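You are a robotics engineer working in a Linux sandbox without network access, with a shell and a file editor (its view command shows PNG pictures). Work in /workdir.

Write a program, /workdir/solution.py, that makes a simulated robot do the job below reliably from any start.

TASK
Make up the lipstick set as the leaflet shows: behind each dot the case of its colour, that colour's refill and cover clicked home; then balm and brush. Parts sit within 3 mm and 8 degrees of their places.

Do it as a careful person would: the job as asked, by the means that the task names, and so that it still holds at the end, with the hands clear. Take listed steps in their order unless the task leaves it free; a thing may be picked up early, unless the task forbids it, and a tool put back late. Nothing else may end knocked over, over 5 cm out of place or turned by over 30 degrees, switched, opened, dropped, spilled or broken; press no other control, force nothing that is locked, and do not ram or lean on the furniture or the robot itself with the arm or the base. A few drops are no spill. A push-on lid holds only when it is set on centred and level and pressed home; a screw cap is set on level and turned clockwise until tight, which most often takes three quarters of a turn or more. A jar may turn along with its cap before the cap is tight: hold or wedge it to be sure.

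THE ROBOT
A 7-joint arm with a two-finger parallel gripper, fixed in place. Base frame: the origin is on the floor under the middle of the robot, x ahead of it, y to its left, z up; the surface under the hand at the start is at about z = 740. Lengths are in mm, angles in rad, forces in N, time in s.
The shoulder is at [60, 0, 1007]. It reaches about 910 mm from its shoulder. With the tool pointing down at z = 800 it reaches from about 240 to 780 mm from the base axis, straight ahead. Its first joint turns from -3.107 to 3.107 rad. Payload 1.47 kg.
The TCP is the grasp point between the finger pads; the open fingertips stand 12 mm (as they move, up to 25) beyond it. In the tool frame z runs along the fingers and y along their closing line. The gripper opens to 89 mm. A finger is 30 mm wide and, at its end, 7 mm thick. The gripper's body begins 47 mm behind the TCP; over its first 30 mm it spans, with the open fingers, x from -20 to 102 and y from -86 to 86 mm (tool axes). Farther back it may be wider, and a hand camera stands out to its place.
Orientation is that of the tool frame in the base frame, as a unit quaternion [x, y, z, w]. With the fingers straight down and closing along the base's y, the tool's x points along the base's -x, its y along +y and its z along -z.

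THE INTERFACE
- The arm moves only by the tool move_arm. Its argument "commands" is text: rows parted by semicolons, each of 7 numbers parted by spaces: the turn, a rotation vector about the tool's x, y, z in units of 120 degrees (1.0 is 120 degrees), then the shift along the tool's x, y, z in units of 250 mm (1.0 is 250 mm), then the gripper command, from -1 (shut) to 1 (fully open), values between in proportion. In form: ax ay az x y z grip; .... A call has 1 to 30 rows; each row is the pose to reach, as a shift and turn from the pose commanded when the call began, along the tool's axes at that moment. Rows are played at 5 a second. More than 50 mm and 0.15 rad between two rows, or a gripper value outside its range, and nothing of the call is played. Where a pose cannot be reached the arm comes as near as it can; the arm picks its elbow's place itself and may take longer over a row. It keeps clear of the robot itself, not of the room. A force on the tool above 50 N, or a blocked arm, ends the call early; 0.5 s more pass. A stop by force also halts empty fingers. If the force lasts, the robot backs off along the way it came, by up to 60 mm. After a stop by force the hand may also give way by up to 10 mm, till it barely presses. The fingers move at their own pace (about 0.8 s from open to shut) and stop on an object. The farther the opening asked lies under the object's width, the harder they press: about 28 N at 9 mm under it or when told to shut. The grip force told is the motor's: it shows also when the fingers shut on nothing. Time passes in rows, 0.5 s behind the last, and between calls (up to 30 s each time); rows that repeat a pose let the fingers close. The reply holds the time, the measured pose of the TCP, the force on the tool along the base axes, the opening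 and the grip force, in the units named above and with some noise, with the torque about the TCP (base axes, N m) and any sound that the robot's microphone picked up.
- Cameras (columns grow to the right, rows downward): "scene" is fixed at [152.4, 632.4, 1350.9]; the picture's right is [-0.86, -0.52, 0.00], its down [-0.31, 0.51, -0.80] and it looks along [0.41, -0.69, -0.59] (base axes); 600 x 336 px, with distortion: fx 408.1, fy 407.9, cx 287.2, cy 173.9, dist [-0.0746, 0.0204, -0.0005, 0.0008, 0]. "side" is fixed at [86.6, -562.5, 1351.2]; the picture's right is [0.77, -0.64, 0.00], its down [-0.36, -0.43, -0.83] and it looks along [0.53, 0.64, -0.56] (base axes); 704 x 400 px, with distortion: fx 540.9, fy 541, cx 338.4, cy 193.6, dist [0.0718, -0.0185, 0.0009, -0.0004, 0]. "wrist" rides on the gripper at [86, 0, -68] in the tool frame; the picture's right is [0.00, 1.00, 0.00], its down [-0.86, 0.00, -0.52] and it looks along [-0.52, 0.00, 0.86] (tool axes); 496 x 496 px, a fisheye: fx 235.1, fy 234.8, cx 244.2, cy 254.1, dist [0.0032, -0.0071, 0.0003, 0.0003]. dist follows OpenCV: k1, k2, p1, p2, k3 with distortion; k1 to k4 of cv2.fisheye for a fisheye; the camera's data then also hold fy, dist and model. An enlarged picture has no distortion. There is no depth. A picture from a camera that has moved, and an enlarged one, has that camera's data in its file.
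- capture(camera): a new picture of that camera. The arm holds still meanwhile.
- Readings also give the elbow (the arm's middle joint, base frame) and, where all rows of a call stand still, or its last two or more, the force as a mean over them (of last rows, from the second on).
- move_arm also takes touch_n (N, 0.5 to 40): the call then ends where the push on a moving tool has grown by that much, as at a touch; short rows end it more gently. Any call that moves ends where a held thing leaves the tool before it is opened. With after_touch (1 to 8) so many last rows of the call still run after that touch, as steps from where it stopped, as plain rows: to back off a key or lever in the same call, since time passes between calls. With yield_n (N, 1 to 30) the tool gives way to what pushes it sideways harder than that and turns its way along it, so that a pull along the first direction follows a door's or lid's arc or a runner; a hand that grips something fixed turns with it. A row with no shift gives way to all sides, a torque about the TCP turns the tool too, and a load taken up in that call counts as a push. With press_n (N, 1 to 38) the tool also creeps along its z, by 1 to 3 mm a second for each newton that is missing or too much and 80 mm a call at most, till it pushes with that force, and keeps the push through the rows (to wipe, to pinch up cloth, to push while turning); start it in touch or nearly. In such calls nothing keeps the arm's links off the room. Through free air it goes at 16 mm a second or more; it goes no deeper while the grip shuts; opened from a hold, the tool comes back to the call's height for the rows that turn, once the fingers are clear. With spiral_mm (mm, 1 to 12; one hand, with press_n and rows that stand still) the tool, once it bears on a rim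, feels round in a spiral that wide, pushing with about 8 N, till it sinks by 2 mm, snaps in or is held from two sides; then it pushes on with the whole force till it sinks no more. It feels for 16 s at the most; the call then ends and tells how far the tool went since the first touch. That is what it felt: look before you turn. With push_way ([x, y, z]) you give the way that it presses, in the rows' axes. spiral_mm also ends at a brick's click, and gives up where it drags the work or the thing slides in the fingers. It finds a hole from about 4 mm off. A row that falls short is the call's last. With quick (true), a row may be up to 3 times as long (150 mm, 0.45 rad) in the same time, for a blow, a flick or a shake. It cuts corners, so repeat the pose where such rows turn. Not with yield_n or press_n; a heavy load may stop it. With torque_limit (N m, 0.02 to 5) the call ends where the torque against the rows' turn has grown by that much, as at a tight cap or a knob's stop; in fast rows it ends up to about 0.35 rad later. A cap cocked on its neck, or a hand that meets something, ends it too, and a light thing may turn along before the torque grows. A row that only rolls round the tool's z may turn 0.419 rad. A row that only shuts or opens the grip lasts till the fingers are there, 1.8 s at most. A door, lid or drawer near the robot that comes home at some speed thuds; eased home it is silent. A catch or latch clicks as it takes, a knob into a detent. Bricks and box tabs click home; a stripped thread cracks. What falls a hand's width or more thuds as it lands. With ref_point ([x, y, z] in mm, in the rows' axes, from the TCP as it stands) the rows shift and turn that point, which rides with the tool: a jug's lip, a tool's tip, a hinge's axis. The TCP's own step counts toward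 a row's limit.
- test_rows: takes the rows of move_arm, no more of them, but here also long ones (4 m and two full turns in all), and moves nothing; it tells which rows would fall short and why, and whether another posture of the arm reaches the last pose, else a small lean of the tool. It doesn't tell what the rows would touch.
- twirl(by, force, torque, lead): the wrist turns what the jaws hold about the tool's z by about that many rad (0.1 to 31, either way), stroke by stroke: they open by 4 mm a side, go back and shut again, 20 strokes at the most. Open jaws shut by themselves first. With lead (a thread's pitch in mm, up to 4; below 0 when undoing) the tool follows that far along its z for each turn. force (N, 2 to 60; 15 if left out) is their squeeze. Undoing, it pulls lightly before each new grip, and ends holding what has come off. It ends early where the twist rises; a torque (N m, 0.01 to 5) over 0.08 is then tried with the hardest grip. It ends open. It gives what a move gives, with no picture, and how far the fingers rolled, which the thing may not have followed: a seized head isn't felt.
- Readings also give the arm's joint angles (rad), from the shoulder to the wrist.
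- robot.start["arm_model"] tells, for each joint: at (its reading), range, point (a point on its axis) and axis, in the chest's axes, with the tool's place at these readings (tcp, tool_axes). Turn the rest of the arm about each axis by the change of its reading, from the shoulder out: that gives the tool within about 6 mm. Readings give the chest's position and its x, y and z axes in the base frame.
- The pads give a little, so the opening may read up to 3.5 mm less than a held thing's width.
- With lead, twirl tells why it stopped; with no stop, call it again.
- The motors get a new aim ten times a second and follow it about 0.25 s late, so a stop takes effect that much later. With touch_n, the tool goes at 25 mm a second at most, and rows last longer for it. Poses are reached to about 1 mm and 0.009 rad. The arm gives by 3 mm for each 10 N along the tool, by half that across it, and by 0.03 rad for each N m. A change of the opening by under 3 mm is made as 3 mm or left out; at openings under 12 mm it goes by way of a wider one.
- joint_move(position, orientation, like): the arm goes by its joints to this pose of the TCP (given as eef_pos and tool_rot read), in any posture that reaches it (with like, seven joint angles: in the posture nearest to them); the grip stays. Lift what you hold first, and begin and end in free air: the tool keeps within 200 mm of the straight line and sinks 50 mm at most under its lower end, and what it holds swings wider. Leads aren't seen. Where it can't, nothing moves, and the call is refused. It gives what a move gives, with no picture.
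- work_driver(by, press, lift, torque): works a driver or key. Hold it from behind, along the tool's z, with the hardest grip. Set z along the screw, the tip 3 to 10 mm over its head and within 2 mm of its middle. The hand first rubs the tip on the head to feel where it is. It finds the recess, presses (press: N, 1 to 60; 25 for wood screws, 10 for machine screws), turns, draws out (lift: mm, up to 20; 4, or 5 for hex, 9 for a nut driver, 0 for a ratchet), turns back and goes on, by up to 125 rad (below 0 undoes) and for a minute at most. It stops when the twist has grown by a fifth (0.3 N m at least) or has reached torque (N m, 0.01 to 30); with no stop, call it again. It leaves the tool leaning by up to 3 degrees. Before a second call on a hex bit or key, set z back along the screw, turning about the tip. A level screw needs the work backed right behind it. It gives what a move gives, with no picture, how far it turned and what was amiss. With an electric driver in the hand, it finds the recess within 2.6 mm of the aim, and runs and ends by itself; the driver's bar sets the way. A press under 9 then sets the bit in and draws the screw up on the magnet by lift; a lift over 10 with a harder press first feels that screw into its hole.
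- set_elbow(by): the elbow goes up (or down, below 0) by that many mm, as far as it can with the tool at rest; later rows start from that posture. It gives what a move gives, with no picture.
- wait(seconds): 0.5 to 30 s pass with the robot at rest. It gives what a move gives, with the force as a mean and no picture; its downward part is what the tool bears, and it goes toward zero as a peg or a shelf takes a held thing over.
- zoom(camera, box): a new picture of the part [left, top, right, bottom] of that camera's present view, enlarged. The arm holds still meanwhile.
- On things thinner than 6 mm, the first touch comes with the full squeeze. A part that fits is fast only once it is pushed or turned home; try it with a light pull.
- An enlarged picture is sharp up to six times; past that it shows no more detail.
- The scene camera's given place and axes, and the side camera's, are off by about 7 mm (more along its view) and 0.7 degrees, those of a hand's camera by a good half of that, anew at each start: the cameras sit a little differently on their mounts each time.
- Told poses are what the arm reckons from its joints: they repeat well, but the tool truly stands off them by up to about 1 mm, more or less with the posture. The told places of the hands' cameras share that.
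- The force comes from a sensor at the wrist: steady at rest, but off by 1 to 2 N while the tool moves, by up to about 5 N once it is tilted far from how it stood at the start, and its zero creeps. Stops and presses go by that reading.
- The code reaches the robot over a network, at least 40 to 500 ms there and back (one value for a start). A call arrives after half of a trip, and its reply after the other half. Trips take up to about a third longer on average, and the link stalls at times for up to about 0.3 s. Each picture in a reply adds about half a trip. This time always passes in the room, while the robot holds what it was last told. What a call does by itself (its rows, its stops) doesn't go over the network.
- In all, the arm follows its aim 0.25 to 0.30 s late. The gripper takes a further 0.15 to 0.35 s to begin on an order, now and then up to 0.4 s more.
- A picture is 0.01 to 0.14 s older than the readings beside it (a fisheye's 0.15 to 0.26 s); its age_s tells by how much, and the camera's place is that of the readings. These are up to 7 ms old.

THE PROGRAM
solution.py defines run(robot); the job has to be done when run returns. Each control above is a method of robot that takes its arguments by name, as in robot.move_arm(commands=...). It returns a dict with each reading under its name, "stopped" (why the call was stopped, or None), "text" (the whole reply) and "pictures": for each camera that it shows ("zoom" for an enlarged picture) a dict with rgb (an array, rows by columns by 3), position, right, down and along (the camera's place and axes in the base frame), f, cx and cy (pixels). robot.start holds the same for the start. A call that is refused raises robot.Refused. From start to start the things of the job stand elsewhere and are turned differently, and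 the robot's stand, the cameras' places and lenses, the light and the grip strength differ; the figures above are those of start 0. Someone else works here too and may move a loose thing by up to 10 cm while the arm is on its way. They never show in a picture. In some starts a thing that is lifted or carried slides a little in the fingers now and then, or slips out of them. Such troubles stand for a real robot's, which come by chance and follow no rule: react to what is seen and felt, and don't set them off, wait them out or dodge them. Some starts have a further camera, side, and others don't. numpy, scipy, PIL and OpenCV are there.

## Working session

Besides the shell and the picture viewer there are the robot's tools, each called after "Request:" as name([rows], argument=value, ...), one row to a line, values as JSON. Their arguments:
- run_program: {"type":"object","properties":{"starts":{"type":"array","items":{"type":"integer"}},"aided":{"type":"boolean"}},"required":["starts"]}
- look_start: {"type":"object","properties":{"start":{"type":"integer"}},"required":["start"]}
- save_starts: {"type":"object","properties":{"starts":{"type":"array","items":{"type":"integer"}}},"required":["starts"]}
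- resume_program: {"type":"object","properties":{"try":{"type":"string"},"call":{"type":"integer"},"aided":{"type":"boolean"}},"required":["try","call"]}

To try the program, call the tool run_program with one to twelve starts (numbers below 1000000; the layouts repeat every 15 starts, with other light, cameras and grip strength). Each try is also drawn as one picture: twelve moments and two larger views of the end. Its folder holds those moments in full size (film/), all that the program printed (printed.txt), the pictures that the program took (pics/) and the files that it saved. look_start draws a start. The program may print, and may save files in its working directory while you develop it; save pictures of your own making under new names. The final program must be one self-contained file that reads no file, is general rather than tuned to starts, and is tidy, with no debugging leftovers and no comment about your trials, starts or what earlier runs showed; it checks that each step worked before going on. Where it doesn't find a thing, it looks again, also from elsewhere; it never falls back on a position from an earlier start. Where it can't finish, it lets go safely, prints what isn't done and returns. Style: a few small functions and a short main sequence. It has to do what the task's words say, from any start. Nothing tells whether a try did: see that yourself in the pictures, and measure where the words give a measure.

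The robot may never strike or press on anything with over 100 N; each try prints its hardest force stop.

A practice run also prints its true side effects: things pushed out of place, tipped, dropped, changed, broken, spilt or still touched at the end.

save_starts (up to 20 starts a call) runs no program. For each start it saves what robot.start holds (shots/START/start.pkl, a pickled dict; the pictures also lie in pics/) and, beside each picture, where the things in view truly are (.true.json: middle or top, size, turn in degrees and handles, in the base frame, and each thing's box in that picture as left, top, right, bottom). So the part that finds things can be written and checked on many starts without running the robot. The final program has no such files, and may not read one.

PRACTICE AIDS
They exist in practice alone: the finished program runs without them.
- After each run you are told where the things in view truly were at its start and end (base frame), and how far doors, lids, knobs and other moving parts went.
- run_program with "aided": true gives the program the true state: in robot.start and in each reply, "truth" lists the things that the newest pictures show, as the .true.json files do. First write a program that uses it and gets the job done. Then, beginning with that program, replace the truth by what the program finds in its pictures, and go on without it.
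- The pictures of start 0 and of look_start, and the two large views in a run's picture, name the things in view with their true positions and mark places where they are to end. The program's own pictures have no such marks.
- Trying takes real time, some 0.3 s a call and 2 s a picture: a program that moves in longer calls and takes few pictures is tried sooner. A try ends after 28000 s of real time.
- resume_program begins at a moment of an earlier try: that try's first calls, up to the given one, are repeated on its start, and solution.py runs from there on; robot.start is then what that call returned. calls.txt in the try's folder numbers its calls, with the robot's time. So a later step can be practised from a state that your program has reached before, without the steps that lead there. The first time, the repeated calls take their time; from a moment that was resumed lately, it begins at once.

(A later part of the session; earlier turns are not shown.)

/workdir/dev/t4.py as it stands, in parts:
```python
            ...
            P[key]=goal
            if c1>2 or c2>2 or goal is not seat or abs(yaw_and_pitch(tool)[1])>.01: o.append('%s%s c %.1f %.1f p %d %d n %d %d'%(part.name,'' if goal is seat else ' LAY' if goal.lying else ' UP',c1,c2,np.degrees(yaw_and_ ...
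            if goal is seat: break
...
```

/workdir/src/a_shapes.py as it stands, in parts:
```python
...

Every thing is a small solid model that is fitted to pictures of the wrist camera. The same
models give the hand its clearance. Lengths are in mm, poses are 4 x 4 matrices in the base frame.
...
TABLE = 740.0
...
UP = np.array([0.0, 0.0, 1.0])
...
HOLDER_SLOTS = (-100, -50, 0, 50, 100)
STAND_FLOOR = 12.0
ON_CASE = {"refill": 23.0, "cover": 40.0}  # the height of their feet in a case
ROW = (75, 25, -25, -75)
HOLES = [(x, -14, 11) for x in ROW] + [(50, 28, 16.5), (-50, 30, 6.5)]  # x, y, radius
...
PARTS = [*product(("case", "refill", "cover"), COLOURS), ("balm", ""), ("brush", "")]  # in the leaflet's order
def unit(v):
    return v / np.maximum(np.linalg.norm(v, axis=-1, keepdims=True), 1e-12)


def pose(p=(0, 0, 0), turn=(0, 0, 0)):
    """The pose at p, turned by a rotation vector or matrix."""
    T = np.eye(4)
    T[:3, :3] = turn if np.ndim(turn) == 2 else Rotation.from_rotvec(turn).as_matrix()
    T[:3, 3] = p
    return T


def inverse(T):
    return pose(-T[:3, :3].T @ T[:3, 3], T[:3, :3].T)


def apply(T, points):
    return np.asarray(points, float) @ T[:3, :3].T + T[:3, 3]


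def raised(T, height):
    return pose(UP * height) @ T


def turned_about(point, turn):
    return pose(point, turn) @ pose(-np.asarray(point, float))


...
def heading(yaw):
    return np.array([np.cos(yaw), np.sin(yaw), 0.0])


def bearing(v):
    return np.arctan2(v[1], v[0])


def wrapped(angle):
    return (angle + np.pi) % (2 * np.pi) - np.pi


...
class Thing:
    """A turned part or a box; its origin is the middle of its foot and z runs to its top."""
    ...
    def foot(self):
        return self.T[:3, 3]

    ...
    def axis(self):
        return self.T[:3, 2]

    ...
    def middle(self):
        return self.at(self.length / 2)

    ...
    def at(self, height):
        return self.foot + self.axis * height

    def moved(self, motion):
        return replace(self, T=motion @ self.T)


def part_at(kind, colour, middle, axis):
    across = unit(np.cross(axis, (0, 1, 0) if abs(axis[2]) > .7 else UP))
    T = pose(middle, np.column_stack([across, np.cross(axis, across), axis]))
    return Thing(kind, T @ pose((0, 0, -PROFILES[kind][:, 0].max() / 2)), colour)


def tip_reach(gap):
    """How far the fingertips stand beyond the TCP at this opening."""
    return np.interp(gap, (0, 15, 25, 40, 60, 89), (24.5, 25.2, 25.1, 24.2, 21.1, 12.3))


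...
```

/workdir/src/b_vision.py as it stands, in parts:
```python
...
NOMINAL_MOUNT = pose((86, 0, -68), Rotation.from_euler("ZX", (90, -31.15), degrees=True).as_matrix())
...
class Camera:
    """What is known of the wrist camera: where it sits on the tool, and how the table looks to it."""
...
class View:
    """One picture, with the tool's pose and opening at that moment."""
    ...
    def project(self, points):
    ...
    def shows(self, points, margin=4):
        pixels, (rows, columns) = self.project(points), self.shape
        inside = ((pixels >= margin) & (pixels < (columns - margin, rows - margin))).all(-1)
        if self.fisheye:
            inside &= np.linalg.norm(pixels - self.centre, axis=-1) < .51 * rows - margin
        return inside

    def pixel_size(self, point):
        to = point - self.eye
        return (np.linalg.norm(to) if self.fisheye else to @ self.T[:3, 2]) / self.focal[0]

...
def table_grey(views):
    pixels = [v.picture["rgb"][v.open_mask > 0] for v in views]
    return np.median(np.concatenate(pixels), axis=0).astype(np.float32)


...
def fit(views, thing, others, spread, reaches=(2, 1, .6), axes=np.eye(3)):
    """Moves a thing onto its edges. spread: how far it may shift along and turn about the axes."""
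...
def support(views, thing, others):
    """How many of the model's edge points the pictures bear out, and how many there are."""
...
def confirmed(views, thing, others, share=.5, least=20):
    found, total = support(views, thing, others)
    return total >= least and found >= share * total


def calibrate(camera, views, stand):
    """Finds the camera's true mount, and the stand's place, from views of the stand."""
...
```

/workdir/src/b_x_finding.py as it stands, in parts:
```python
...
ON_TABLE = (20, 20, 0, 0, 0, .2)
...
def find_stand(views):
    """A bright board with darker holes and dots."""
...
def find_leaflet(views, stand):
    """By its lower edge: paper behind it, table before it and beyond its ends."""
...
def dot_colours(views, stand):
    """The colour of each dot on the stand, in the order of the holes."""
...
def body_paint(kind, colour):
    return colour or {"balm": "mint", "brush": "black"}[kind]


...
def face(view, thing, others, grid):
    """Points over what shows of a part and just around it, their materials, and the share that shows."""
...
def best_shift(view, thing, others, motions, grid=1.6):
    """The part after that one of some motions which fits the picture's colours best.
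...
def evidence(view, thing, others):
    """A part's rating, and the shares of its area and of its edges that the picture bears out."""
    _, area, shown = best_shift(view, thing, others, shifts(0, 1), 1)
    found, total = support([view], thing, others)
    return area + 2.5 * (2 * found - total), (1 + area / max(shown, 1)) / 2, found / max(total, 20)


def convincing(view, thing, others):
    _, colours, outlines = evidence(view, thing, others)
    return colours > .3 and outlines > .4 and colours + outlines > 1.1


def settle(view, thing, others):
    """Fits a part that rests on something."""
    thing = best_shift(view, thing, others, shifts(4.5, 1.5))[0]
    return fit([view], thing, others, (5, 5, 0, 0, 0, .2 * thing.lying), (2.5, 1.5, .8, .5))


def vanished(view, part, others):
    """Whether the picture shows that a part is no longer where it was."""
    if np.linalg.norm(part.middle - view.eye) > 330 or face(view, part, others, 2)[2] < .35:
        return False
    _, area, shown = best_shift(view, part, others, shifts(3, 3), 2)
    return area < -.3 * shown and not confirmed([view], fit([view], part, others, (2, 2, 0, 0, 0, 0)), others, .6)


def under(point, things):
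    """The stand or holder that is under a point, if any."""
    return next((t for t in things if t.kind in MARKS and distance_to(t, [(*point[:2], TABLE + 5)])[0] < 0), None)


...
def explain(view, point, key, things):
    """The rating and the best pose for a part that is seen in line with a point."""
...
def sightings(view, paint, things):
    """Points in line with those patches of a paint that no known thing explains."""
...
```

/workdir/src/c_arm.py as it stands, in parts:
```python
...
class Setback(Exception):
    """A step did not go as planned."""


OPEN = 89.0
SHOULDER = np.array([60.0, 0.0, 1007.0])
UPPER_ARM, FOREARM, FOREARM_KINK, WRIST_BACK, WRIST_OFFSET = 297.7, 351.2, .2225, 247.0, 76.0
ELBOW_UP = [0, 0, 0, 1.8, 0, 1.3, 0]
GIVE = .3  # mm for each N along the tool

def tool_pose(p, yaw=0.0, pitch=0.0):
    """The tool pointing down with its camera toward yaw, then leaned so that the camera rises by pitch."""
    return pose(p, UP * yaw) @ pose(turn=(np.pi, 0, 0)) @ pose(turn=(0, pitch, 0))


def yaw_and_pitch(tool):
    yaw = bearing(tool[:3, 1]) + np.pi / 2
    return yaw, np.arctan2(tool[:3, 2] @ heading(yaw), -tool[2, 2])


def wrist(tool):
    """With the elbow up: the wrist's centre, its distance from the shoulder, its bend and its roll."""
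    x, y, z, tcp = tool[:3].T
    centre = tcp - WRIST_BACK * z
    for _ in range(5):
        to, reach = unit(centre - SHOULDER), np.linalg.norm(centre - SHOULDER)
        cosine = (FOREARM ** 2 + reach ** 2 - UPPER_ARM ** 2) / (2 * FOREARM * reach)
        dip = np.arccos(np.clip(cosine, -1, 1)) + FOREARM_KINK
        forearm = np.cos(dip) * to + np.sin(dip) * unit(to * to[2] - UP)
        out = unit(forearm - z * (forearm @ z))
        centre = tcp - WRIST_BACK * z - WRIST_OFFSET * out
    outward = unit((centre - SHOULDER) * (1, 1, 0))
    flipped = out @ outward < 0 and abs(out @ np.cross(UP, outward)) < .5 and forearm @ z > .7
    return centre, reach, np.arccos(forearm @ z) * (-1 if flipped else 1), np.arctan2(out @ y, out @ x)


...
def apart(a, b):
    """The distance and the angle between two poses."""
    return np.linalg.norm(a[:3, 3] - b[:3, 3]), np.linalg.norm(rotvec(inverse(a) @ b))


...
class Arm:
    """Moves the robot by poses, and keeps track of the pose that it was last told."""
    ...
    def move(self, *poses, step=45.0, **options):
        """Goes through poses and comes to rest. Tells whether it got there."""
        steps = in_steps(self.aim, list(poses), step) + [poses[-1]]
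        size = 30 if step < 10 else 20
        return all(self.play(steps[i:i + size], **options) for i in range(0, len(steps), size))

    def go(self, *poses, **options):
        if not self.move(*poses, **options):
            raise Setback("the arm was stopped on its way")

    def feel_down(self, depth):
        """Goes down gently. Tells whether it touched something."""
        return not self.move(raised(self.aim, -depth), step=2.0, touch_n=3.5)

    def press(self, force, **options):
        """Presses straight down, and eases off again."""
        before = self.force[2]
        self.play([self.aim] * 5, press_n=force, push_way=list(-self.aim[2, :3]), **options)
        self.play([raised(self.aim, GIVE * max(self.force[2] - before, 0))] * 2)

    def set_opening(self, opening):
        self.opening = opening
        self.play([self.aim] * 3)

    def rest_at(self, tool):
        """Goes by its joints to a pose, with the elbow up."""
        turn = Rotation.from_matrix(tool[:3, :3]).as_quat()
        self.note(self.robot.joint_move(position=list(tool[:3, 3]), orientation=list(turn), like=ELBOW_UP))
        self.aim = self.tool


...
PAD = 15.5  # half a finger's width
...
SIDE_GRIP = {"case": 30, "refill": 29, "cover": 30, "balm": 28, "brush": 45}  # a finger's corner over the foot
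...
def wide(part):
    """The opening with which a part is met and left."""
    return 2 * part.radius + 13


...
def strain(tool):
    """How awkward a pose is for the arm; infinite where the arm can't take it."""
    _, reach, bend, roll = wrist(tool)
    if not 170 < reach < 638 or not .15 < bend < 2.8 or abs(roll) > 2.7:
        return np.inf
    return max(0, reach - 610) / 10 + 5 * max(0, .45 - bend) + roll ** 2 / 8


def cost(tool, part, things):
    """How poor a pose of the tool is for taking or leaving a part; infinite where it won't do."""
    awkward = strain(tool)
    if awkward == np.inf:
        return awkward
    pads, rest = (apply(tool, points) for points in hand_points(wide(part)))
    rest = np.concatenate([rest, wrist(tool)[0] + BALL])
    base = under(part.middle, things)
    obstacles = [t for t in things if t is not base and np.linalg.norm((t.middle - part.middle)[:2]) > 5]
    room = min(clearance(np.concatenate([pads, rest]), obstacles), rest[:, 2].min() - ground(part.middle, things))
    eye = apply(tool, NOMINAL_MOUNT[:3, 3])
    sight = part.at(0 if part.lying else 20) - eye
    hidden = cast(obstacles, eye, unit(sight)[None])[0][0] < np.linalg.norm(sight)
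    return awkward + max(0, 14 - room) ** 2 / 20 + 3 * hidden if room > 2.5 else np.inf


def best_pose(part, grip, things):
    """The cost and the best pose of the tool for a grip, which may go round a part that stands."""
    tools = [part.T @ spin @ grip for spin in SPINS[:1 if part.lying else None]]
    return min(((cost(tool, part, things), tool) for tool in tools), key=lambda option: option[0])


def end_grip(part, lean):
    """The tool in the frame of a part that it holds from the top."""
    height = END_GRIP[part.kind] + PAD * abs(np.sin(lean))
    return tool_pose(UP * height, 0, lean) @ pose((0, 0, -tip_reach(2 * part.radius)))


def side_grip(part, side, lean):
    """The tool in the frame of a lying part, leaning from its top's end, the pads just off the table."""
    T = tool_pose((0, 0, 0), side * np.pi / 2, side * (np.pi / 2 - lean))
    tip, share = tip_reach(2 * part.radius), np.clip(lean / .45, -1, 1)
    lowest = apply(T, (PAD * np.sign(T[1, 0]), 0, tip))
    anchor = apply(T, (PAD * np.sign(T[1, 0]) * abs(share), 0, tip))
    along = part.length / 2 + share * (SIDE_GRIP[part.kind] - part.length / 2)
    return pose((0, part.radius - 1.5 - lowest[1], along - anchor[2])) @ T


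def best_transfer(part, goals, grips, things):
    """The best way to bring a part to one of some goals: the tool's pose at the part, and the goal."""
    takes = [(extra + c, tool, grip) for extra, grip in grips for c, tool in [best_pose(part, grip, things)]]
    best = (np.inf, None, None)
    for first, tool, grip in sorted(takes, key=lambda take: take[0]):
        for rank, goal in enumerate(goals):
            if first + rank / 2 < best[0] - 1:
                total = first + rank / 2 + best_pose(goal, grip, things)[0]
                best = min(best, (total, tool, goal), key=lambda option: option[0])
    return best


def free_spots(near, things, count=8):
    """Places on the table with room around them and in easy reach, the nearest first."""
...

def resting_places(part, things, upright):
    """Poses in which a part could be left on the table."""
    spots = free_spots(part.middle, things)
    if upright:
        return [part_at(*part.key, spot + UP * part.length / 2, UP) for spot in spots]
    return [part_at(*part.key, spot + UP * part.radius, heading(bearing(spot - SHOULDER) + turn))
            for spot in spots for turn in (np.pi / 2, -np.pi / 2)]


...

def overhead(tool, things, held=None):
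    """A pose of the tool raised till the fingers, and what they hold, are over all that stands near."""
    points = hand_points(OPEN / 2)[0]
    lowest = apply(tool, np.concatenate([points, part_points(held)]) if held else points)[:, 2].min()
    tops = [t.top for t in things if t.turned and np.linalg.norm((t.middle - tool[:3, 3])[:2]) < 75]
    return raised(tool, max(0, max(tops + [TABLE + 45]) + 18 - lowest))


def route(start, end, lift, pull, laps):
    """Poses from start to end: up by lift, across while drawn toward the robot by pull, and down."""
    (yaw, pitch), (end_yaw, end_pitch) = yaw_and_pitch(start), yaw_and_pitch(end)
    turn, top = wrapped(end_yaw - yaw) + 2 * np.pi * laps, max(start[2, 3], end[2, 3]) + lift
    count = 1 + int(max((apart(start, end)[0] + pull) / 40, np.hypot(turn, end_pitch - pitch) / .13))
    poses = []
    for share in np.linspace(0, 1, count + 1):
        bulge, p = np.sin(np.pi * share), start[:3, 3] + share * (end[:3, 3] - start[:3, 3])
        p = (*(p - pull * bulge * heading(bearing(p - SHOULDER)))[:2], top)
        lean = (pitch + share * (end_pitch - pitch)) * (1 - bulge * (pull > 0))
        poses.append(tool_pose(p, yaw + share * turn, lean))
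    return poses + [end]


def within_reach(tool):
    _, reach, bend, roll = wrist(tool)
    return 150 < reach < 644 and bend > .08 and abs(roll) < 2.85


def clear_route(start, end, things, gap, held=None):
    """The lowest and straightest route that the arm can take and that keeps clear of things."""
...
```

```bash
cd /workdir && python3 - <<'E'
s=open('src/c_arm.py').read()
a=s.index('def tool_pose('); b=s.index('def wrist(')
s=s[:a]+'''def tool_pose(p, yaw=0.0, pitch=0.0, roll=0.0):
    """The tool pointing down with its camera toward yaw, leaned sideways by roll and camera up by pitch."""
    return pose(p, Rotation.from_euler("ZXY", (yaw, roll, -pitch)).as_matrix() * (1, -1, -1))


def tool_angles(tool):
    yaw, roll, dip = Rotation.from_matrix(tool[:3, :3] * (1, -1, -1)).as_euler("ZXY")
    return np.array([yaw, -dip, roll])


'''+s[b:]
s=s.replace("return 2 * part.radius + 13","return 2 * part.radius + 11")
s=s.replace("    awkward = strain(tool)\n","    awkward = max(strain(tool), strain(raised(tool, 100)))\n")
a=s.index('def side_grip('); b=s.index('def best_transfer(')
s=s[:a]+'''def side_grip(part, side, lean, roll=0.0):
    """The tool in the frame of a lying part, leaning from its top's end, the pads just off the table."""
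    T = pose(turn=UP * roll) @ tool_pose((0, 0, 0), side * np.pi / 2, side * (np.pi / 2 - lean))
    tip, share = tip_reach(2 * part.radius), np.clip(lean / .45, -1, 1)
    corners = apply(T, list(product((PAD, -PAD), np.array([1, -1]) * (wide(part) / 2 + 7), [tip])))
    inward = pose(turn=UP * roll)[:3, 1]
    anchor = apply(T, (PAD * np.sign(T[:3, 0] @ inward) * abs(share), 0, tip))
    along = part.length / 2 + share * (SIDE_GRIP[part.kind] - part.length / 2)
    return pose(inward * (part.radius - 1.2 - corners[:, 1].max()) / inward[1] + UP * (along - anchor[2])) @ T


def righting_grips(part):
    """Grips, with their costs, in which a lying part can be stood on its foot."""
    return [(abs(lean - 45) / 10, side_grip(part, side, np.radians(lean)))
            for side in (1, -1) for lean in range(30, 66, 5)]


def relay_grips(part):
    """Grips, with their costs, in which a part that lies or stands on its head can be laid elsewhere."""
    leans = [(lean, 0) for lean in range(-55, 41, 5) if part.lying or lean <= -30]
    leans += list(product((-20, 0, 20), (7, -7, 11, -11, 14, -14, 17, -17))) * bool(part.lying)
    return [(abs(lean) / 10 + abs(roll) / 2, side_grip(part, side, *np.radians((lean, roll))))
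            for side in (1, -1) for lean, roll in leans]


'''+s[b:]
a=s.index('def resting_places('); b=s.index('def overhead(')
s=s[:a]+'''def standing_places(part, things):
    return [part_at(*part.key, spot + UP * part.length / 2, UP) for spot in free_spots(part.middle, things)]


def lying_places(part, things):
    """Poses on the table from which a part is easily stood up."""
    places = [part_at(*part.key, spot + UP * part.radius, heading(bearing(spot - SHOULDER) + turn))
              for spot in free_spots(part.middle, things) for turn in np.radians((90, -90, 60, -60, 120, -120))]
    grips = [side_grip(part, side, np.radians(40)) for side in (1, -1)]
    return [place for place in places if min(cost(place.T @ grip, place, things) for grip in grips) < 2]


def plan(part, seat, things):
    """The tool's pose at a part, and the goal of its next move: its seat, or else a better posture."""
    options = [(np.inf, None, None)]
    if part.axis[2] > .7:
        for leans in ((0,), (8, -8, 15, -15, 22, -22, 30, -30)):
            if options[-1][0] > 3:
                grips = [(abs(lean) / 5, end_grip(part, np.radians(lean))) for lean in leans]
                options.append(best_transfer(part, [seat], grips, things))
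    else:
        if part.lying:
            options.append(best_transfer(part, standing_places(part, things), righting_grips(part), things))
        if options[-1][0] > 9:
            total, tool, goal = best_transfer(part, lying_places(part, things), relay_grips(part), things)
            options.append((total + 9, tool, goal))
    total, tool, goal = min(options, key=lambda option: option[0])
    if total == np.inf:
        raise Setback(f"no grip reaches the {part.name}")
    return tool, goal


'''+s[b:]
a=s.index('def route('); b=s.index('def within_reach(')
s=s[:a]+'''def route(start, end, lift, pull, laps):
    """Poses from start to end: up by lift, across while drawn in and straightened by pull, and down."""
    angles, turn = tool_angles(start), wrapped(tool_angles(end) - tool_angles(start)) + (2 * np.pi * laps, 0, 0)
    count = 1 + int(max((apart(start, end)[0] + pull) / 40, np.linalg.norm(turn) / .13))
    poses = []
    for share in np.linspace(0, 1, count + 1):
        bulge, p = np.sin(np.pi * share), start[:3, 3] + share * (end[:3, 3] - start[:3, 3])
        x, y, _ = p - pull * bulge * heading(bearing(p - SHOULDER))
        yaw, *leans = angles + share * turn
        leans = np.array(leans) * (1 - bulge * (pull > 0))
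        poses.append(tool_pose((x, y, max(start[2, 3], end[2, 3]) + lift), yaw, *leans))
    return poses + [end]


'''+s[b:]
open('src/c_arm.py','w').write(s)
E
sed -i 's/yaw_and_pitch/tool_angles/g; s/p %d %d n/p %d %d r %d n/; s/np.degrees(tool_angles(drop)\[1\]).round(),/np.degrees(tool_angles(drop)[1]).round(),np.degrees(tool_angles(tool)[2]).round(),/' dev/t4.py
(python3 dev/t4.py 1 2 3 6 > /tmp/a.txt 2>&1 & python3 dev/t4.py 8 13 14 > /tmp/b.txt 2>&1; wait); cat /tmp/a.txt /tmp/b.txt
```

```text
1 9 s: pink refill UP c 1.2 0.7 p -30 60 r 0 n 24 18 | purple cover c 2.6 0.0 p 0 0 r 0 n 14 11 | orange cover LAY c 0.1 0.4 p 5 5 r 0 n 8 16 | orange cover UP c 0.7 1.2 p 45 -45 r 0 n 27 28 | red cover UP c 0.2 0.7 p -40 50 r 0 n 10 15
2 10 s: purple refill c 0.7 0.0 p 8 8 r 0 n 13 11 | orange refill c 1.2 0.0 p 8 8 r 0 n 9 9 | pink refill c 1.5 0.0 p 8 8 r 0 n 15 15 | red refill c 0.0 0.0 p 8 8 r 0 n 11 12 | purple cover LAY c 0.1 0.5 p 25 25 r 0 n 12 19 | purple cover UP c 0.2 0.6 p -40 50 r 0 n 28 28 | red cover c 0.0 0.0 p 8 8 r 0 n 8 9 | brush c 1.0 0.3 p 8 8 r 0 n 17 17
3 8 s: orange refill LAY c 0.0 0.3 p 0 0 r 0 n 5 16 | orange refill UP c 0.1 0.7 p -40 50 r 0 n 27 29 | purple cover c 0.9 0.2 p 15 15 r 0 n 14 13 | red cover UP c 0.1 0.8 p -40 50 r 0 n 9 15
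6 7 s: purple refill c 0.2 0.0 p 8 8 r 0 n 12 9 | pink refill LAY c 4.6 0.6 p 35 35 r 0 n 14 12 | pink refill UP c 0.1 0.7 p -35 55 r 0 n 12 15 | brush c 0.9 0.7 p 15 15 r 0 n 11 15
8 9 s: orange refill UP c 1.1 0.7 p -30 60 r 0 n 13 28 | pink refill c 2.2 0.0 p 0 0 r 0 n 12 10 | orange cover LAY c 0.0 0.4 p 5 5 r 0 n 8 14 | orange cover UP c 0.1 0.7 p -40 50 r 0 n 27 15 | balm c 0.7 0.8 p 15 15 r 0 n 9 13 | brush c 0.0 0.3 p 15 15 r 0 n 13 13
13 7 s: pink refill LAY c 5.0 0.6 p 0 0 r -14 n 16 7 | pink refill UP c 0.7 0.1 p 50 -40 r 0 n 28 15 | purple cover UP c 1.1 1.2 p 45 -45 r 0 n 12 22 | brush c 0.0 0.3 p 15 15 r 0 n 14 15
14 8 s: purple refill c 0.7 0.0 p 8 8 r 0 n 17 14 | orange refill LAY c 0.0 0.3 p 0 0 r 0 n 10 14 | orange refill UP c 0.1 0.7 p -40 50 r 0 n 27 15 | pink refill c 0.0 0.3 p 15 15 r 0 n 16 17 | red cover UP c 0.2 0.8 p -40 50 r 0 n 18 15 | brush c 0.0 0.7 p 22 22 r 0 n 16 25
```

```bash
cd /workdir && cat > src/d_job.py <<'E'


# ---------------------------------------------------------------- keeping track of the table

START = tool_pose((460, 0, 1020))
LOOKOUTS = [tool_pose((540, y, 925), 0, .26) for y in (390, 130, -130, -390)]
OTHER_LOOKOUTS = [tool_pose((x, y, 905), yaw, .2) for x, yaw in ((600, 1.57), (440, -1.57))
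                  for y in (-360, -120, 120, 360)]
FINDERS = {"stand": find_stand, "holder": find_holder}


class Scene:
    """Where the things are, as last seen. The held part's pose is in the tool frame."""

    def __init__(self, arm):
        self.arm, self.camera = arm, Camera(NOMINAL_MOUNT)
        self.lens = arm.robot.start["pictures"]["wrist"]
        self.fixtures, self.parts, self.held = {}, {}, None
        self.colours, self.clicked, self.last_seen = None, set(), {}

    @property
    def stand(self):
        return self.fixtures["stand"]

    @property
    def carried(self):
        return self.held.moved(self.arm.tool)

    def standing(self, but=None):
        return [t for t in (*self.fixtures.values(), *self.parts.values()) if t is not but]

    def things(self, but=None):
        return self.standing(but) + ([self.carried] if self.held else [])

    def seat(self, key):
        """A part as it is to end."""
        kind, colour = key
        if kind in ON_CASE:
            return Thing(kind, pose(self.parts["case", colour].at(ON_CASE[kind])), colour)
        x, y, _ = HOLES[self.colours.index(colour) if colour else {"balm": 4, "brush": 5}[kind]]
        return Thing(kind, pose(apply(self.stand.T, (x, y, STAND_FLOOR))), colour)

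    def ready_for(self, key):
        """Whether the part that comes under this one is in place."""
        below = {"refill": "case", "cover": "refill"}.get(key[0])
        return not below or self.done((below, key[1]))

    def seated(self, key):
        if key not in self.parts or not self.ready_for(key):
            return False
        part = self.parts[key]
        return np.linalg.norm(part.foot - self.seat(key).foot) < 3.5 and part.axis[2] > .99

    def done(self, key):
        return self.seated(key) and (key[0] not in ON_CASE or key in self.clicked)

    def view(self, picture):
        return View(picture, self.arm.tool, self.arm.gap, self.camera)

    def capture(self):
        return self.view(self.arm.robot.capture(camera="wrist")["pictures"]["wrist"])

    def zoom(self, point, radius):
        whole = self.view(self.lens)
        size = np.array(whole.shape[::-1])
        half = np.clip(radius / whole.pixel_size(point), size[0] / 12, size[0] / 3)
        centre = np.clip(whole.project(point), half + 1, size - half - 1)
        box = [float(value) for value in (*(centre - half), *(centre + half))]
        return self.view(self.arm.robot.zoom(camera="wrist", box=box)["pictures"]["zoom"])

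    def travel(self, tool, opening=None):
        """Goes to a pose over the things; an empty hand takes on the opening on its way."""
        arm, things = self.arm, self.standing()
        if opening:
            arm.opening = opening
        gap = 2 * self.held.radius if self.held else round(max(arm.gap, arm.opening))
        arm.go(*clear_route(arm.aim, tool, things, gap, self.held))

    def shift(self, old, new):
        """Notes that the stand or the holder is elsewhere, with all that is in it."""
        if old:
            motion = new.T @ inverse(old.T)
            if old.kind == "holder" and motion[0, 0] < 0:
                motion = motion @ turned_about(old.foot, UP * np.pi)
            self.parts.update({key: part.moved(motion) for key, part in self.parts.items()
                               if under(part.foot, [old]) and part.foot[2] > TABLE + 3})
        self.fixtures[new.kind] = new

    def locate(self, views, kind):
        """Searches pictures for the stand or the holder. Tells whether it is there."""
        old, new = self.fixtures.get(kind), FINDERS[kind](views)
        others = [t for t in self.things(old) if not old or not under(t.foot, [old])]
        new = new and fit(views, new, others, ON_TABLE, (6, 4, 2, 1))
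        if not new or not confirmed(views, new, others, .35, 40):
            return False
        self.shift(old, new)
        return True

    def follow(self, view, kind):
        """Checks that the stand or the holder is where it was, if the picture shows that place well."""
        old = self.fixtures.get(kind)
        if not old or np.linalg.norm(old.middle - view.eye) > 300 or not view.shows(old.middle, 30):
            return
        others = self.things(old)
        new = fit([view], old, others, ON_TABLE, (3, 2, 1))
        found, total = support([view], new, others)
        if total > 60 and found < .4 * total:
            if not self.locate([view], kind):
                raise Lost(f"the {kind} is not where it was")
        elif total > 60 and apart(old.T, new.T)[0] + 100 * apart(old.T, new.T)[1] > 2.5:
            self.shift(old, new)

    def forget(self, key):
        if key in self.parts:
            self.last_seen[key] = self.parts.pop(key).middle

    def identify(self, view):
        """Takes a closer look at what may be a missing part."""
        loose = [key for key in PARTS if not self.done(key) and not (self.held and self.held.key == key)]
        for paint in dict.fromkeys(body_paint(*key) for key in loose):
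            kin, tried = [key for key in loose if body_paint(*key) == paint], []
            for point in sightings(view, paint, self.things()):
                if all(key in self.parts for key in kin) or any(np.linalg.norm(point - p) < 22 for p in tried):
                    continue
                close, things = self.zoom(point, 75 if paint == "black" else 48), self.things()
                _, part = max((explain(close, point, key, things) for key in kin), key=lambda option: option[0])
                tried.append(point)
                if part and face(close, part, [], 2)[2] > .75 and convincing(close, part, things):
                    self.parts[part.key] = part
                    tried.append(part.middle)
                    if not self.seated(part.key):
                        self.clicked.discard(part.key)

    def look(self):
        """Takes a picture and brings what is known up to date with it."""
        view = self.capture()
        for kind in FINDERS:
            self.follow(view, kind)
        for key, part in list(self.parts.items()):
            if vanished(view, part, self.things(part)):
                self.forget(key)
        self.identify(view)

    def views_from(self, tools):
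        views = []
        for tool in tools:
            self.travel(tool, None if self.held else OPEN)
            views.append(self.capture())
        return views

    def learn_stand(self, views):
        """Calibrates the camera on the stand, and reads the dots."""
        over = self.stand.foot + UP * 145
        over[0] = np.clip(over[0], 420, 590)
        views = views + self.views_from([tool_pose(over, yaw) for yaw in (-1.4, 0, 1.4)])
        self.fixtures["stand"] = calibrate(self.camera, views, self.stand)
        self.colours = dot_colours(views, self.stand)

    def survey(self):
        """Looks over the whole table for the stand, the holder and the leaflet."""
        views = []
        for tools in (LOOKOUTS, OTHER_LOOKOUTS[4:]):
            views += self.views_from(tools)
            if self.camera.grey is None:
                self.camera.grey = table_grey(views)
            stand = find_stand(views)
            leaflet = stand and find_leaflet(views, stand)
            if leaflet:
                self.fixtures["leaflet"] = leaflet
            if stand and not self.colours:
                self.fixtures["stand"] = stand
                self.learn_stand(views)
            found = [self.locate(views, kind) for kind in FINDERS]
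            if all(found) and leaflet:
                return
        if not found[0]:
            self.colours = None
            raise Lost("the stand is not to be seen")

    def search(self, keys, tools):
        """Looks from one pose after another till these parts are found."""
        for tool in tools:
            if any(key not in self.parts for key in keys):
                self.travel(tool, OPEN)
                self.look()

    def find(self, key):
        if key not in self.parts:
            near = self.last_seen.get(key, self.stand.foot)
            for tools in (LOOKOUTS, OTHER_LOOKOUTS):
                self.search([key], sorted(tools, key=lambda tool: np.linalg.norm(tool[:3, 3] - near)))
        if key not in self.parts:
            raise Setback("it is not to be seen")
        return self.parts[key]

    def measure_part(self, key):
        """Fits a resting part in an enlarged picture."""
        part = self.parts.get(key)
        if part:
            others = self.things(part)
            view = self.zoom(part.middle, part.length / 2 + 20)
            self.parts[key] = part = settle(view, part, others)
            if convincing(view, part, others):
                return part
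            self.forget(key)
        raise Setback("it is not where it was")

    def measure_grip(self, view):
        """Fits the held part, which may have slid between the pads."""
        tool, part, others = self.arm.tool, self.carried, self.standing()
        axes = tool[:3, :3]
        firm = fit([view], part, others, (1, .3, .5, .003, .012, .003), (2, 1, .6), axes)
        slides = [pose(along * part.axis) @ turned_about(tool[:3, 3], axes[:, 1] * tilt)
                  for along in range(-20, 21, 2) for tilt in np.radians(range(-24, 25, 4))]
        slid = best_shift(view, part, others, np.array(slides))[0]
        slid = fit([view], slid, others, (3, .3, 3, .003, .1, .003), (3, 2, 1, .6, .6), axes)
        best = max((0, firm), (-40, slid), key=lambda option: option[0] + evidence(view, option[1], others)[0])[1]
        self.held = best.moved(inverse(tool))

    def measure_seat(self, view, key):
        """Fits the stand, and what a part is to go on. Gives the middle of the opening that it enters."""
        kind, colour = key
        others = self.things(self.stand)
        stand = fit([view], self.stand, others, (2, 2, 0, 0, 0, .01), (2, 1, .6))
        if not confirmed([view], stand, others, .45):
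            raise Setback("the stand is not where it was")
        self.shift(self.stand, stand)
        if kind not in ON_CASE:
            return self.seat(key).at(stand.length - STAND_FLOOR)
        for below in ("case", "refill")[:1 + (kind == "cover")]:
            part = self.parts[below, colour]
            self.parts[below, colour] = part = fit([view], part, self.things(part), (1, 1, 0, 0, 0, 0), (1.5, 1, .6))
        return part.at(part.length if kind == "refill" else SLEEVE_TOP)


# ---------------------------------------------------------------- handling a part

def holding(scene):
    return abs(scene.arm.gap - 2 * scene.held.radius + 1) < 3


def rise(scene):
    scene.arm.go(overhead(scene.arm.aim, scene.standing(), scene.held))


def take(scene, key, tool):
    """Goes over a part, looks again, and grips it."""
    arm, planned = scene.arm, scene.parts[key]
    scene.travel(overhead(tool, scene.standing()), wide(planned))
    scene.look()
    part = scene.measure_part(key)
    tool = part.T @ inverse(planned.T) @ tool
    if apart(part.T, planned.T)[0] > 10 or cost(tool, part, scene.standing(part)) == np.inf:
        raise Setback("things have moved")
    arm.go(raised(tool, arm.aim[2, 3] - tool[2, 3]))
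    arm.move(raised(tool, 6), step=5.0, touch_n=4.0)
    if apart(arm.aim, tool)[0] < 8 and arm.feel_down(arm.aim[2, 3] - tool[2, 3]):
        arm.go(raised(arm.aim, .8))
    if apart(arm.aim, tool)[0] > 3.5:
        raise Setback("the fingers met something")
    grip = part.moved(inverse(arm.tool))
    scene.held = grip.moved(pose((0, -grip.middle[1], 0), UP * 0) @ squared(grip))
    scene.forget(key)
    arm.set_opening(2 * part.radius - 9)
    if not holding(scene):
        raise Setback("the fingers closed on nothing")


def squared(grip):
    """The turn with which the closing pads bring a part's axis between them."""
    return turned_about(grip.middle, np.cross(grip.axis, unit(grip.axis * (1, 0, 1))))


def let_go(scene):
    """Opens the fingers and rises clear."""
    part = scene.carried
    scene.held, scene.parts[part.key] = None, part
    scene.arm.set_opening(wide(part))
    rise(scene)


def carry(scene, goal_of):
    """Brings the held part over its goal, and follows the goal if that has moved meanwhile."""
    for _ in range(3):
        goal, things = goal_of(), scene.standing()
        total, tool = best_pose(goal, grip_on(scene.held, goal), things)
        if total == np.inf:
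            raise Setback("there is no room for the hand")
        rise(scene)
        scene.travel(overhead(tool, things, scene.held))
        try:
            scene.look()
        except Lost:
            scene.survey()
        if apart(goal.T, goal_of().T)[0] < 4 and cost(tool, goal, scene.standing()) < np.inf:
            if apart(scene.arm.aim, overhead(tool, things, scene.held))[0] < 4:
                return
    raise Setback("its place keeps changing")


def grip_on(held, goal):
    return inverse(held.T)


def hold_over(scene, point, axis=UP):
    """Brings the held part's foot to a point, with its axis set right."""
    arm = scene.arm
    for attempt in range(3):
        part = scene.carried
        turn, off = np.cross(part.axis, axis), point - part.foot
        if attempt and np.hypot(*off[:2]) < .3:
            break
        motion = pose(off) @ turned_about(part.foot, turn * (attempt == 0))
        if not arm.move(motion @ (arm.aim if attempt else arm.tool), step=5.0, touch_n=4.0):
            return False
    return True


def set_down(scene, goal):
    """Leaves the held part on the table."""
    carry(scene, lambda: goal)
    scene.measure_grip(scene.zoom(scene.carried.middle, goal.length / 2 + 18))
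    hold_over(scene, goal.foot + UP * 10, goal.axis)
    touched = scene.arm.feel_down(scene.carried.foot[2] - goal.foot[2] + 5)
    if not holding(scene):
        raise Setback("it slipped out")
    scene.arm.go(raised(scene.arm.aim, .3 * touched))
    scene.held = scene.carried.moved(pose(UP * (goal.foot[2] - scene.carried.foot[2]))).moved(inverse(scene.arm.tool))
    part = scene.carried
    let_go(scene)
    scene.parts[part.key] = part_at(*part.key, part.middle, goal.axis)


def enter(scene, key):
    """Lines the held part up with its seat and lowers it in."""
    arm, kind = scene.arm, key[0]
    seat = scene.seat(key)
    hover = scene.parts["refill", key[1]].top + 7 if kind == "cover" else seat.foot[2] + 27
    hold_over(scene, (*seat.foot[:2], hover))
    for attempt in range(3):
        part = scene.carried
        view = scene.zoom((part.at(20) + seat.at(18)) / 2, 45)
        scene.measure_grip(view)
        mouth = scene.measure_seat(view, key)
        height = scene.carried.foot[2] if kind == "cover" else mouth[2] + 3
        hold_over(scene, (*mouth[:2], height))
        arm.feel_down(scene.carried.foot[2] - seat.foot[2] + 1)
        if not holding(scene):
            raise Setback("it slipped out")
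        short = scene.carried.foot[2] - mouth[2]
        if attempt and abs(short) < 4:
            arm.press(8.0, spiral_mm=2.5 if kind == "cover" else 4.0)
            short = scene.carried.foot[2] - mouth[2]
        if short < -8:
            return
        if 1.5 < abs(short) < 8:
            scene.held = scene.carried.moved(pose(-UP * short)).moved(inverse(arm.tool))
        arm.go(raised(arm.aim, 7))
    raise Setback("it does not go in")


def push_home(scene, key):
    """Presses the held part down in its seat; a refill or cover has to click."""
    arm = scene.arm
    for force in (14.0, 18.0, 24.0) if key[0] in ON_CASE else (4.0,):
        if "snap" not in arm.heard:
            arm.press(force)
    if "snap" in arm.heard:
        scene.clicked.add(key)
    short = scene.carried.foot[2] - scene.seat(key).foot[2]
    let_go(scene)
    if short < 5:
        scene.parts[key] = scene.seat(key)


def advance(scene, key):
    """One move of a part: into its seat, or into a posture from which it can get there."""
    part, seat = scene.find(key), scene.seat(key)
    tool, goal = plan(part, seat, scene.standing(part))
    in_seat = scene.seated(key)
    take(scene, key, tool)
    if goal is not seat:
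        set_down(scene, goal)
    else:
        if not in_seat:
            carry(scene, lambda: scene.seat(key))
        scene.arm.heard = ""
        if not in_seat:
            enter(scene, key)
        push_home(scene, key)
    scene.look()


def recover(scene):
    """After a setback: frees the hand and rises clear."""
    arm = scene.arm
    if scene.held and holding(scene):
        set_down(scene, standing_places(scene.carried, scene.standing())[0])
    elif scene.held:
        scene.last_seen[scene.held.key] = scene.carried.middle
        arm.opening, scene.held = wide(scene.held), None
    rise(scene)
    scene.look()


def put_in_place(scene, key):
    trouble = None
    for _ in range(8):
        try:
            if isinstance(trouble, Lost):
                scene.survey()
            if trouble:
                recover(scene)
            trouble = None
            if scene.done(key) or not scene.ready_for(key):
                return
            advance(scene, key)
        except Setback as setback:
            trouble = setback
            print(f"{' '.join(key[::-1]).strip()}: {setback}")


def run(robot):
    arm = Arm(robot)
    scene = Scene(arm)
    arm.rest_at(START)
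    scene.survey()
    scene.search(PARTS, LOOKOUTS)
    for key in PARTS:
        put_in_place(scene, key)
    scene.travel(START, OPEN)
    left = [" ".join(key[::-1]).strip() for key in PARTS if not scene.done(key)]
    print("Not done: " + ", ".join(left) if left else "The set is made up.")
E
python3 - <<'E'
s=open('/workdir/src/c_arm.py').read()
s=s.replace('''    """A step did not go as planned."""

''','''    """A step did not go as planned."""


class Lost(Setback):
    """The stand or the holder has to be searched for."""

''')
open('/workdir/src/c_arm.py','w').write(s)
s=open('/workdir/src/a_shapes.py').read()
s=s.replace('STAND_FLOOR = 12.0\n','STAND_FLOOR = 12.0\nSLEEVE_TOP = 37.0\n')
open('/workdir/src/a_shapes.py','w').write(s)
E
cat > dev/log.py <<'E'


# ======== development logging ========
import pickle as _pk, time as _time, traceback as _tb
np.set_printoptions(precision=2, suppress=True, linewidth=200)
_out = open("out.txt", "w", buffering=1)
_S = {"truth": {}, "clock": 0, "n": 0, "views": [], "calls": 0, "scene": None}
_print = print
def log(*a): _print("%6.1f c%d" % (_S["clock"], _S["calls"]), *a, file=_out)
def print(*a): _print(*a); log("PRINT", *a)
def _tn(k): return {'balm':'lip balm pot','brush':'lip brush'}.get(k[0], f'{k[1]} lipstick {k[0]}')
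def _err(p):
    t = _S["truth"].get(_tn(p.key))
    return "" if not t else "err %s tilt %s" % (p.middle - t["centre"], t["tilt"])
class _Robot:
    def __init__(s, r): s.r, s.start, s.Refused = r, r.start, r.Refused
    def __getattr__(s, name):
        def call(**kw):
            r = getattr(s.r, name)(**kw); _S["calls"] += 1; _S["clock"] = r.get("clock", _S["clock"])
            t = r.get("truth")
            if t:
                for x in (t if isinstance(t, list) else t["things"]): _S["truth"][x["name"]] = x
            if name in ("move_arm", "joint_move"):
                o = {k: v for k, v in kw.items() if k in ("touch_n", "press_n", "spiral_mm")}
                T = pose(r["eef_pos"], Rotation.from_quat(r["tool_rot"]).as_matrix())
                log("   mv", kw.get("commands", "").count(";") + 1, o, r["eef_pos"], np.degrees(tool_angles(T)).round(1), "F", r["force"], "g", r["finger_gap"], r["gripper_force"],
                    "q", np.round(r["joint angles"], 1), np.round(wrist(T)[2:], 1), (r["stopped"] or "")[:150], r.get("heard") or "")
            return r
        return call
def _wrap(owner, name, after=None):
    f = owner[name] if isinstance(owner, dict) else getattr(owner, name)
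    def g(*a, **k):
        r = f(*a, **k)
        if after: after(r, *a)
        return r
    owner.__setitem__(name, g) if isinstance(owner, dict) else setattr(owner, name, g)
def _keep(v, sc, *a):
    pic = dict(v.picture); pic["rgb"] = cv2.imencode(".png", pic["rgb"])[1]
    _S["views"].append(dict(pic=pic, tool=v.tool, gap=v.gap, mount=sc.camera.mount, grey=sc.camera.grey, args=a, calls=_S["calls"],
        things=[(t.kind, t.T, t.colour) for t in sc.standing()], held=sc.held and (sc.held.kind, sc.held.T, sc.held.colour), truth=dict(_S["truth"])))
    _S["scene"] = sc; log("view", len(_S["views"]) - 1, "zoom" if a else "fisheye", *a[:1])
_G = globals()
_wrap(Scene, "capture", _keep); _wrap(Scene, "zoom", _keep)
_wrap(Scene, "forget", lambda r, sc, k: log("forget", k))
_wrap(Scene, "locate", lambda r, sc, v, k: log("locate", k, r, sc.fixtures.get(k) and sc.fixtures[k].foot))
_wrap(Scene, "survey", lambda r, sc: log("survey", {k: (t.foot, np.degrees(bearing(t.T[:, 0])).round(1)) for k, t in sc.fixtures.items()}, sc.colours, (inverse(NOMINAL_MOUNT) @ sc.camera.mount)[:3, 3]))
_wrap(Scene, "measure_seat", lambda r, sc, v, k: log("mouth", r, "stand", sc.stand.foot, "foot", sc.carried.foot))
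_wrap(_G, "convincing", lambda r, v, t, o: log("  seen", t.name, t.middle, t.axis, r, np.array(evidence(v, t, o)), _err(t)))
_wrap(_G, "plan", lambda r, p, s, t: log("== PLAN", p.name, p.middle, np.degrees(tool_angles(r[0])).round(), "-> seat" if r[1] is s else ("->", r[1].middle, r[1].axis), "cost %.1f" % cost(r[0], p, t)))
_mg = Scene.measure_grip
def _measure_grip(sc, v):
    a = sc.held; _mg(sc, v); b = sc.held
    log("grip", b.name, "foot", a.foot, "->", b.foot, "turn", np.degrees(np.cross(a.axis, b.axis)).round(1), np.array(evidence(v, sc.carried, sc.standing())), _err(sc.carried))
Scene.measure_grip = _measure_grip
_run = run
def run(robot):
    t0 = _time.process_time()
    try: _run(_Robot(robot))
    except Exception: _print(_tb.format_exc()[-900:]); log(_tb.format_exc())
    _pk.dump(_S["views"], open("views.pkl", "wb")); _print("clock %.0f cpu %.0f views %d" % (_S["clock"], _time.process_time() - t0, len(_S["views"])))
E
cat > dev/mk.sh <<'E'
#!/bin/bash
cd /workdir; cat src/a_shapes.py src/b_vision.py src/b_x_finding.py src/c_arm.py src/d_job.py "$@" > solution.py && python3 -m py_compile solution.py && wc -l solution.py
E
chmod +x dev/mk.sh
cat > dev/only_survey.py <<'E'
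def run(robot):
    arm = Arm(robot)
    scene = Scene(arm)
    arm.rest_at(START)
    scene.survey()
    scene.search(PARTS, LOOKOUTS)
    print([k for k in PARTS if k not in scene.parts], [(p.name, _err(p)) for p in scene.parts.values() if np.linalg.norm(p.middle - _S["truth"][_tn(p.key)]["centre"]) > 2.5])
E
dev/mk.sh dev/log.py
```

```text
1545 solution.py
```

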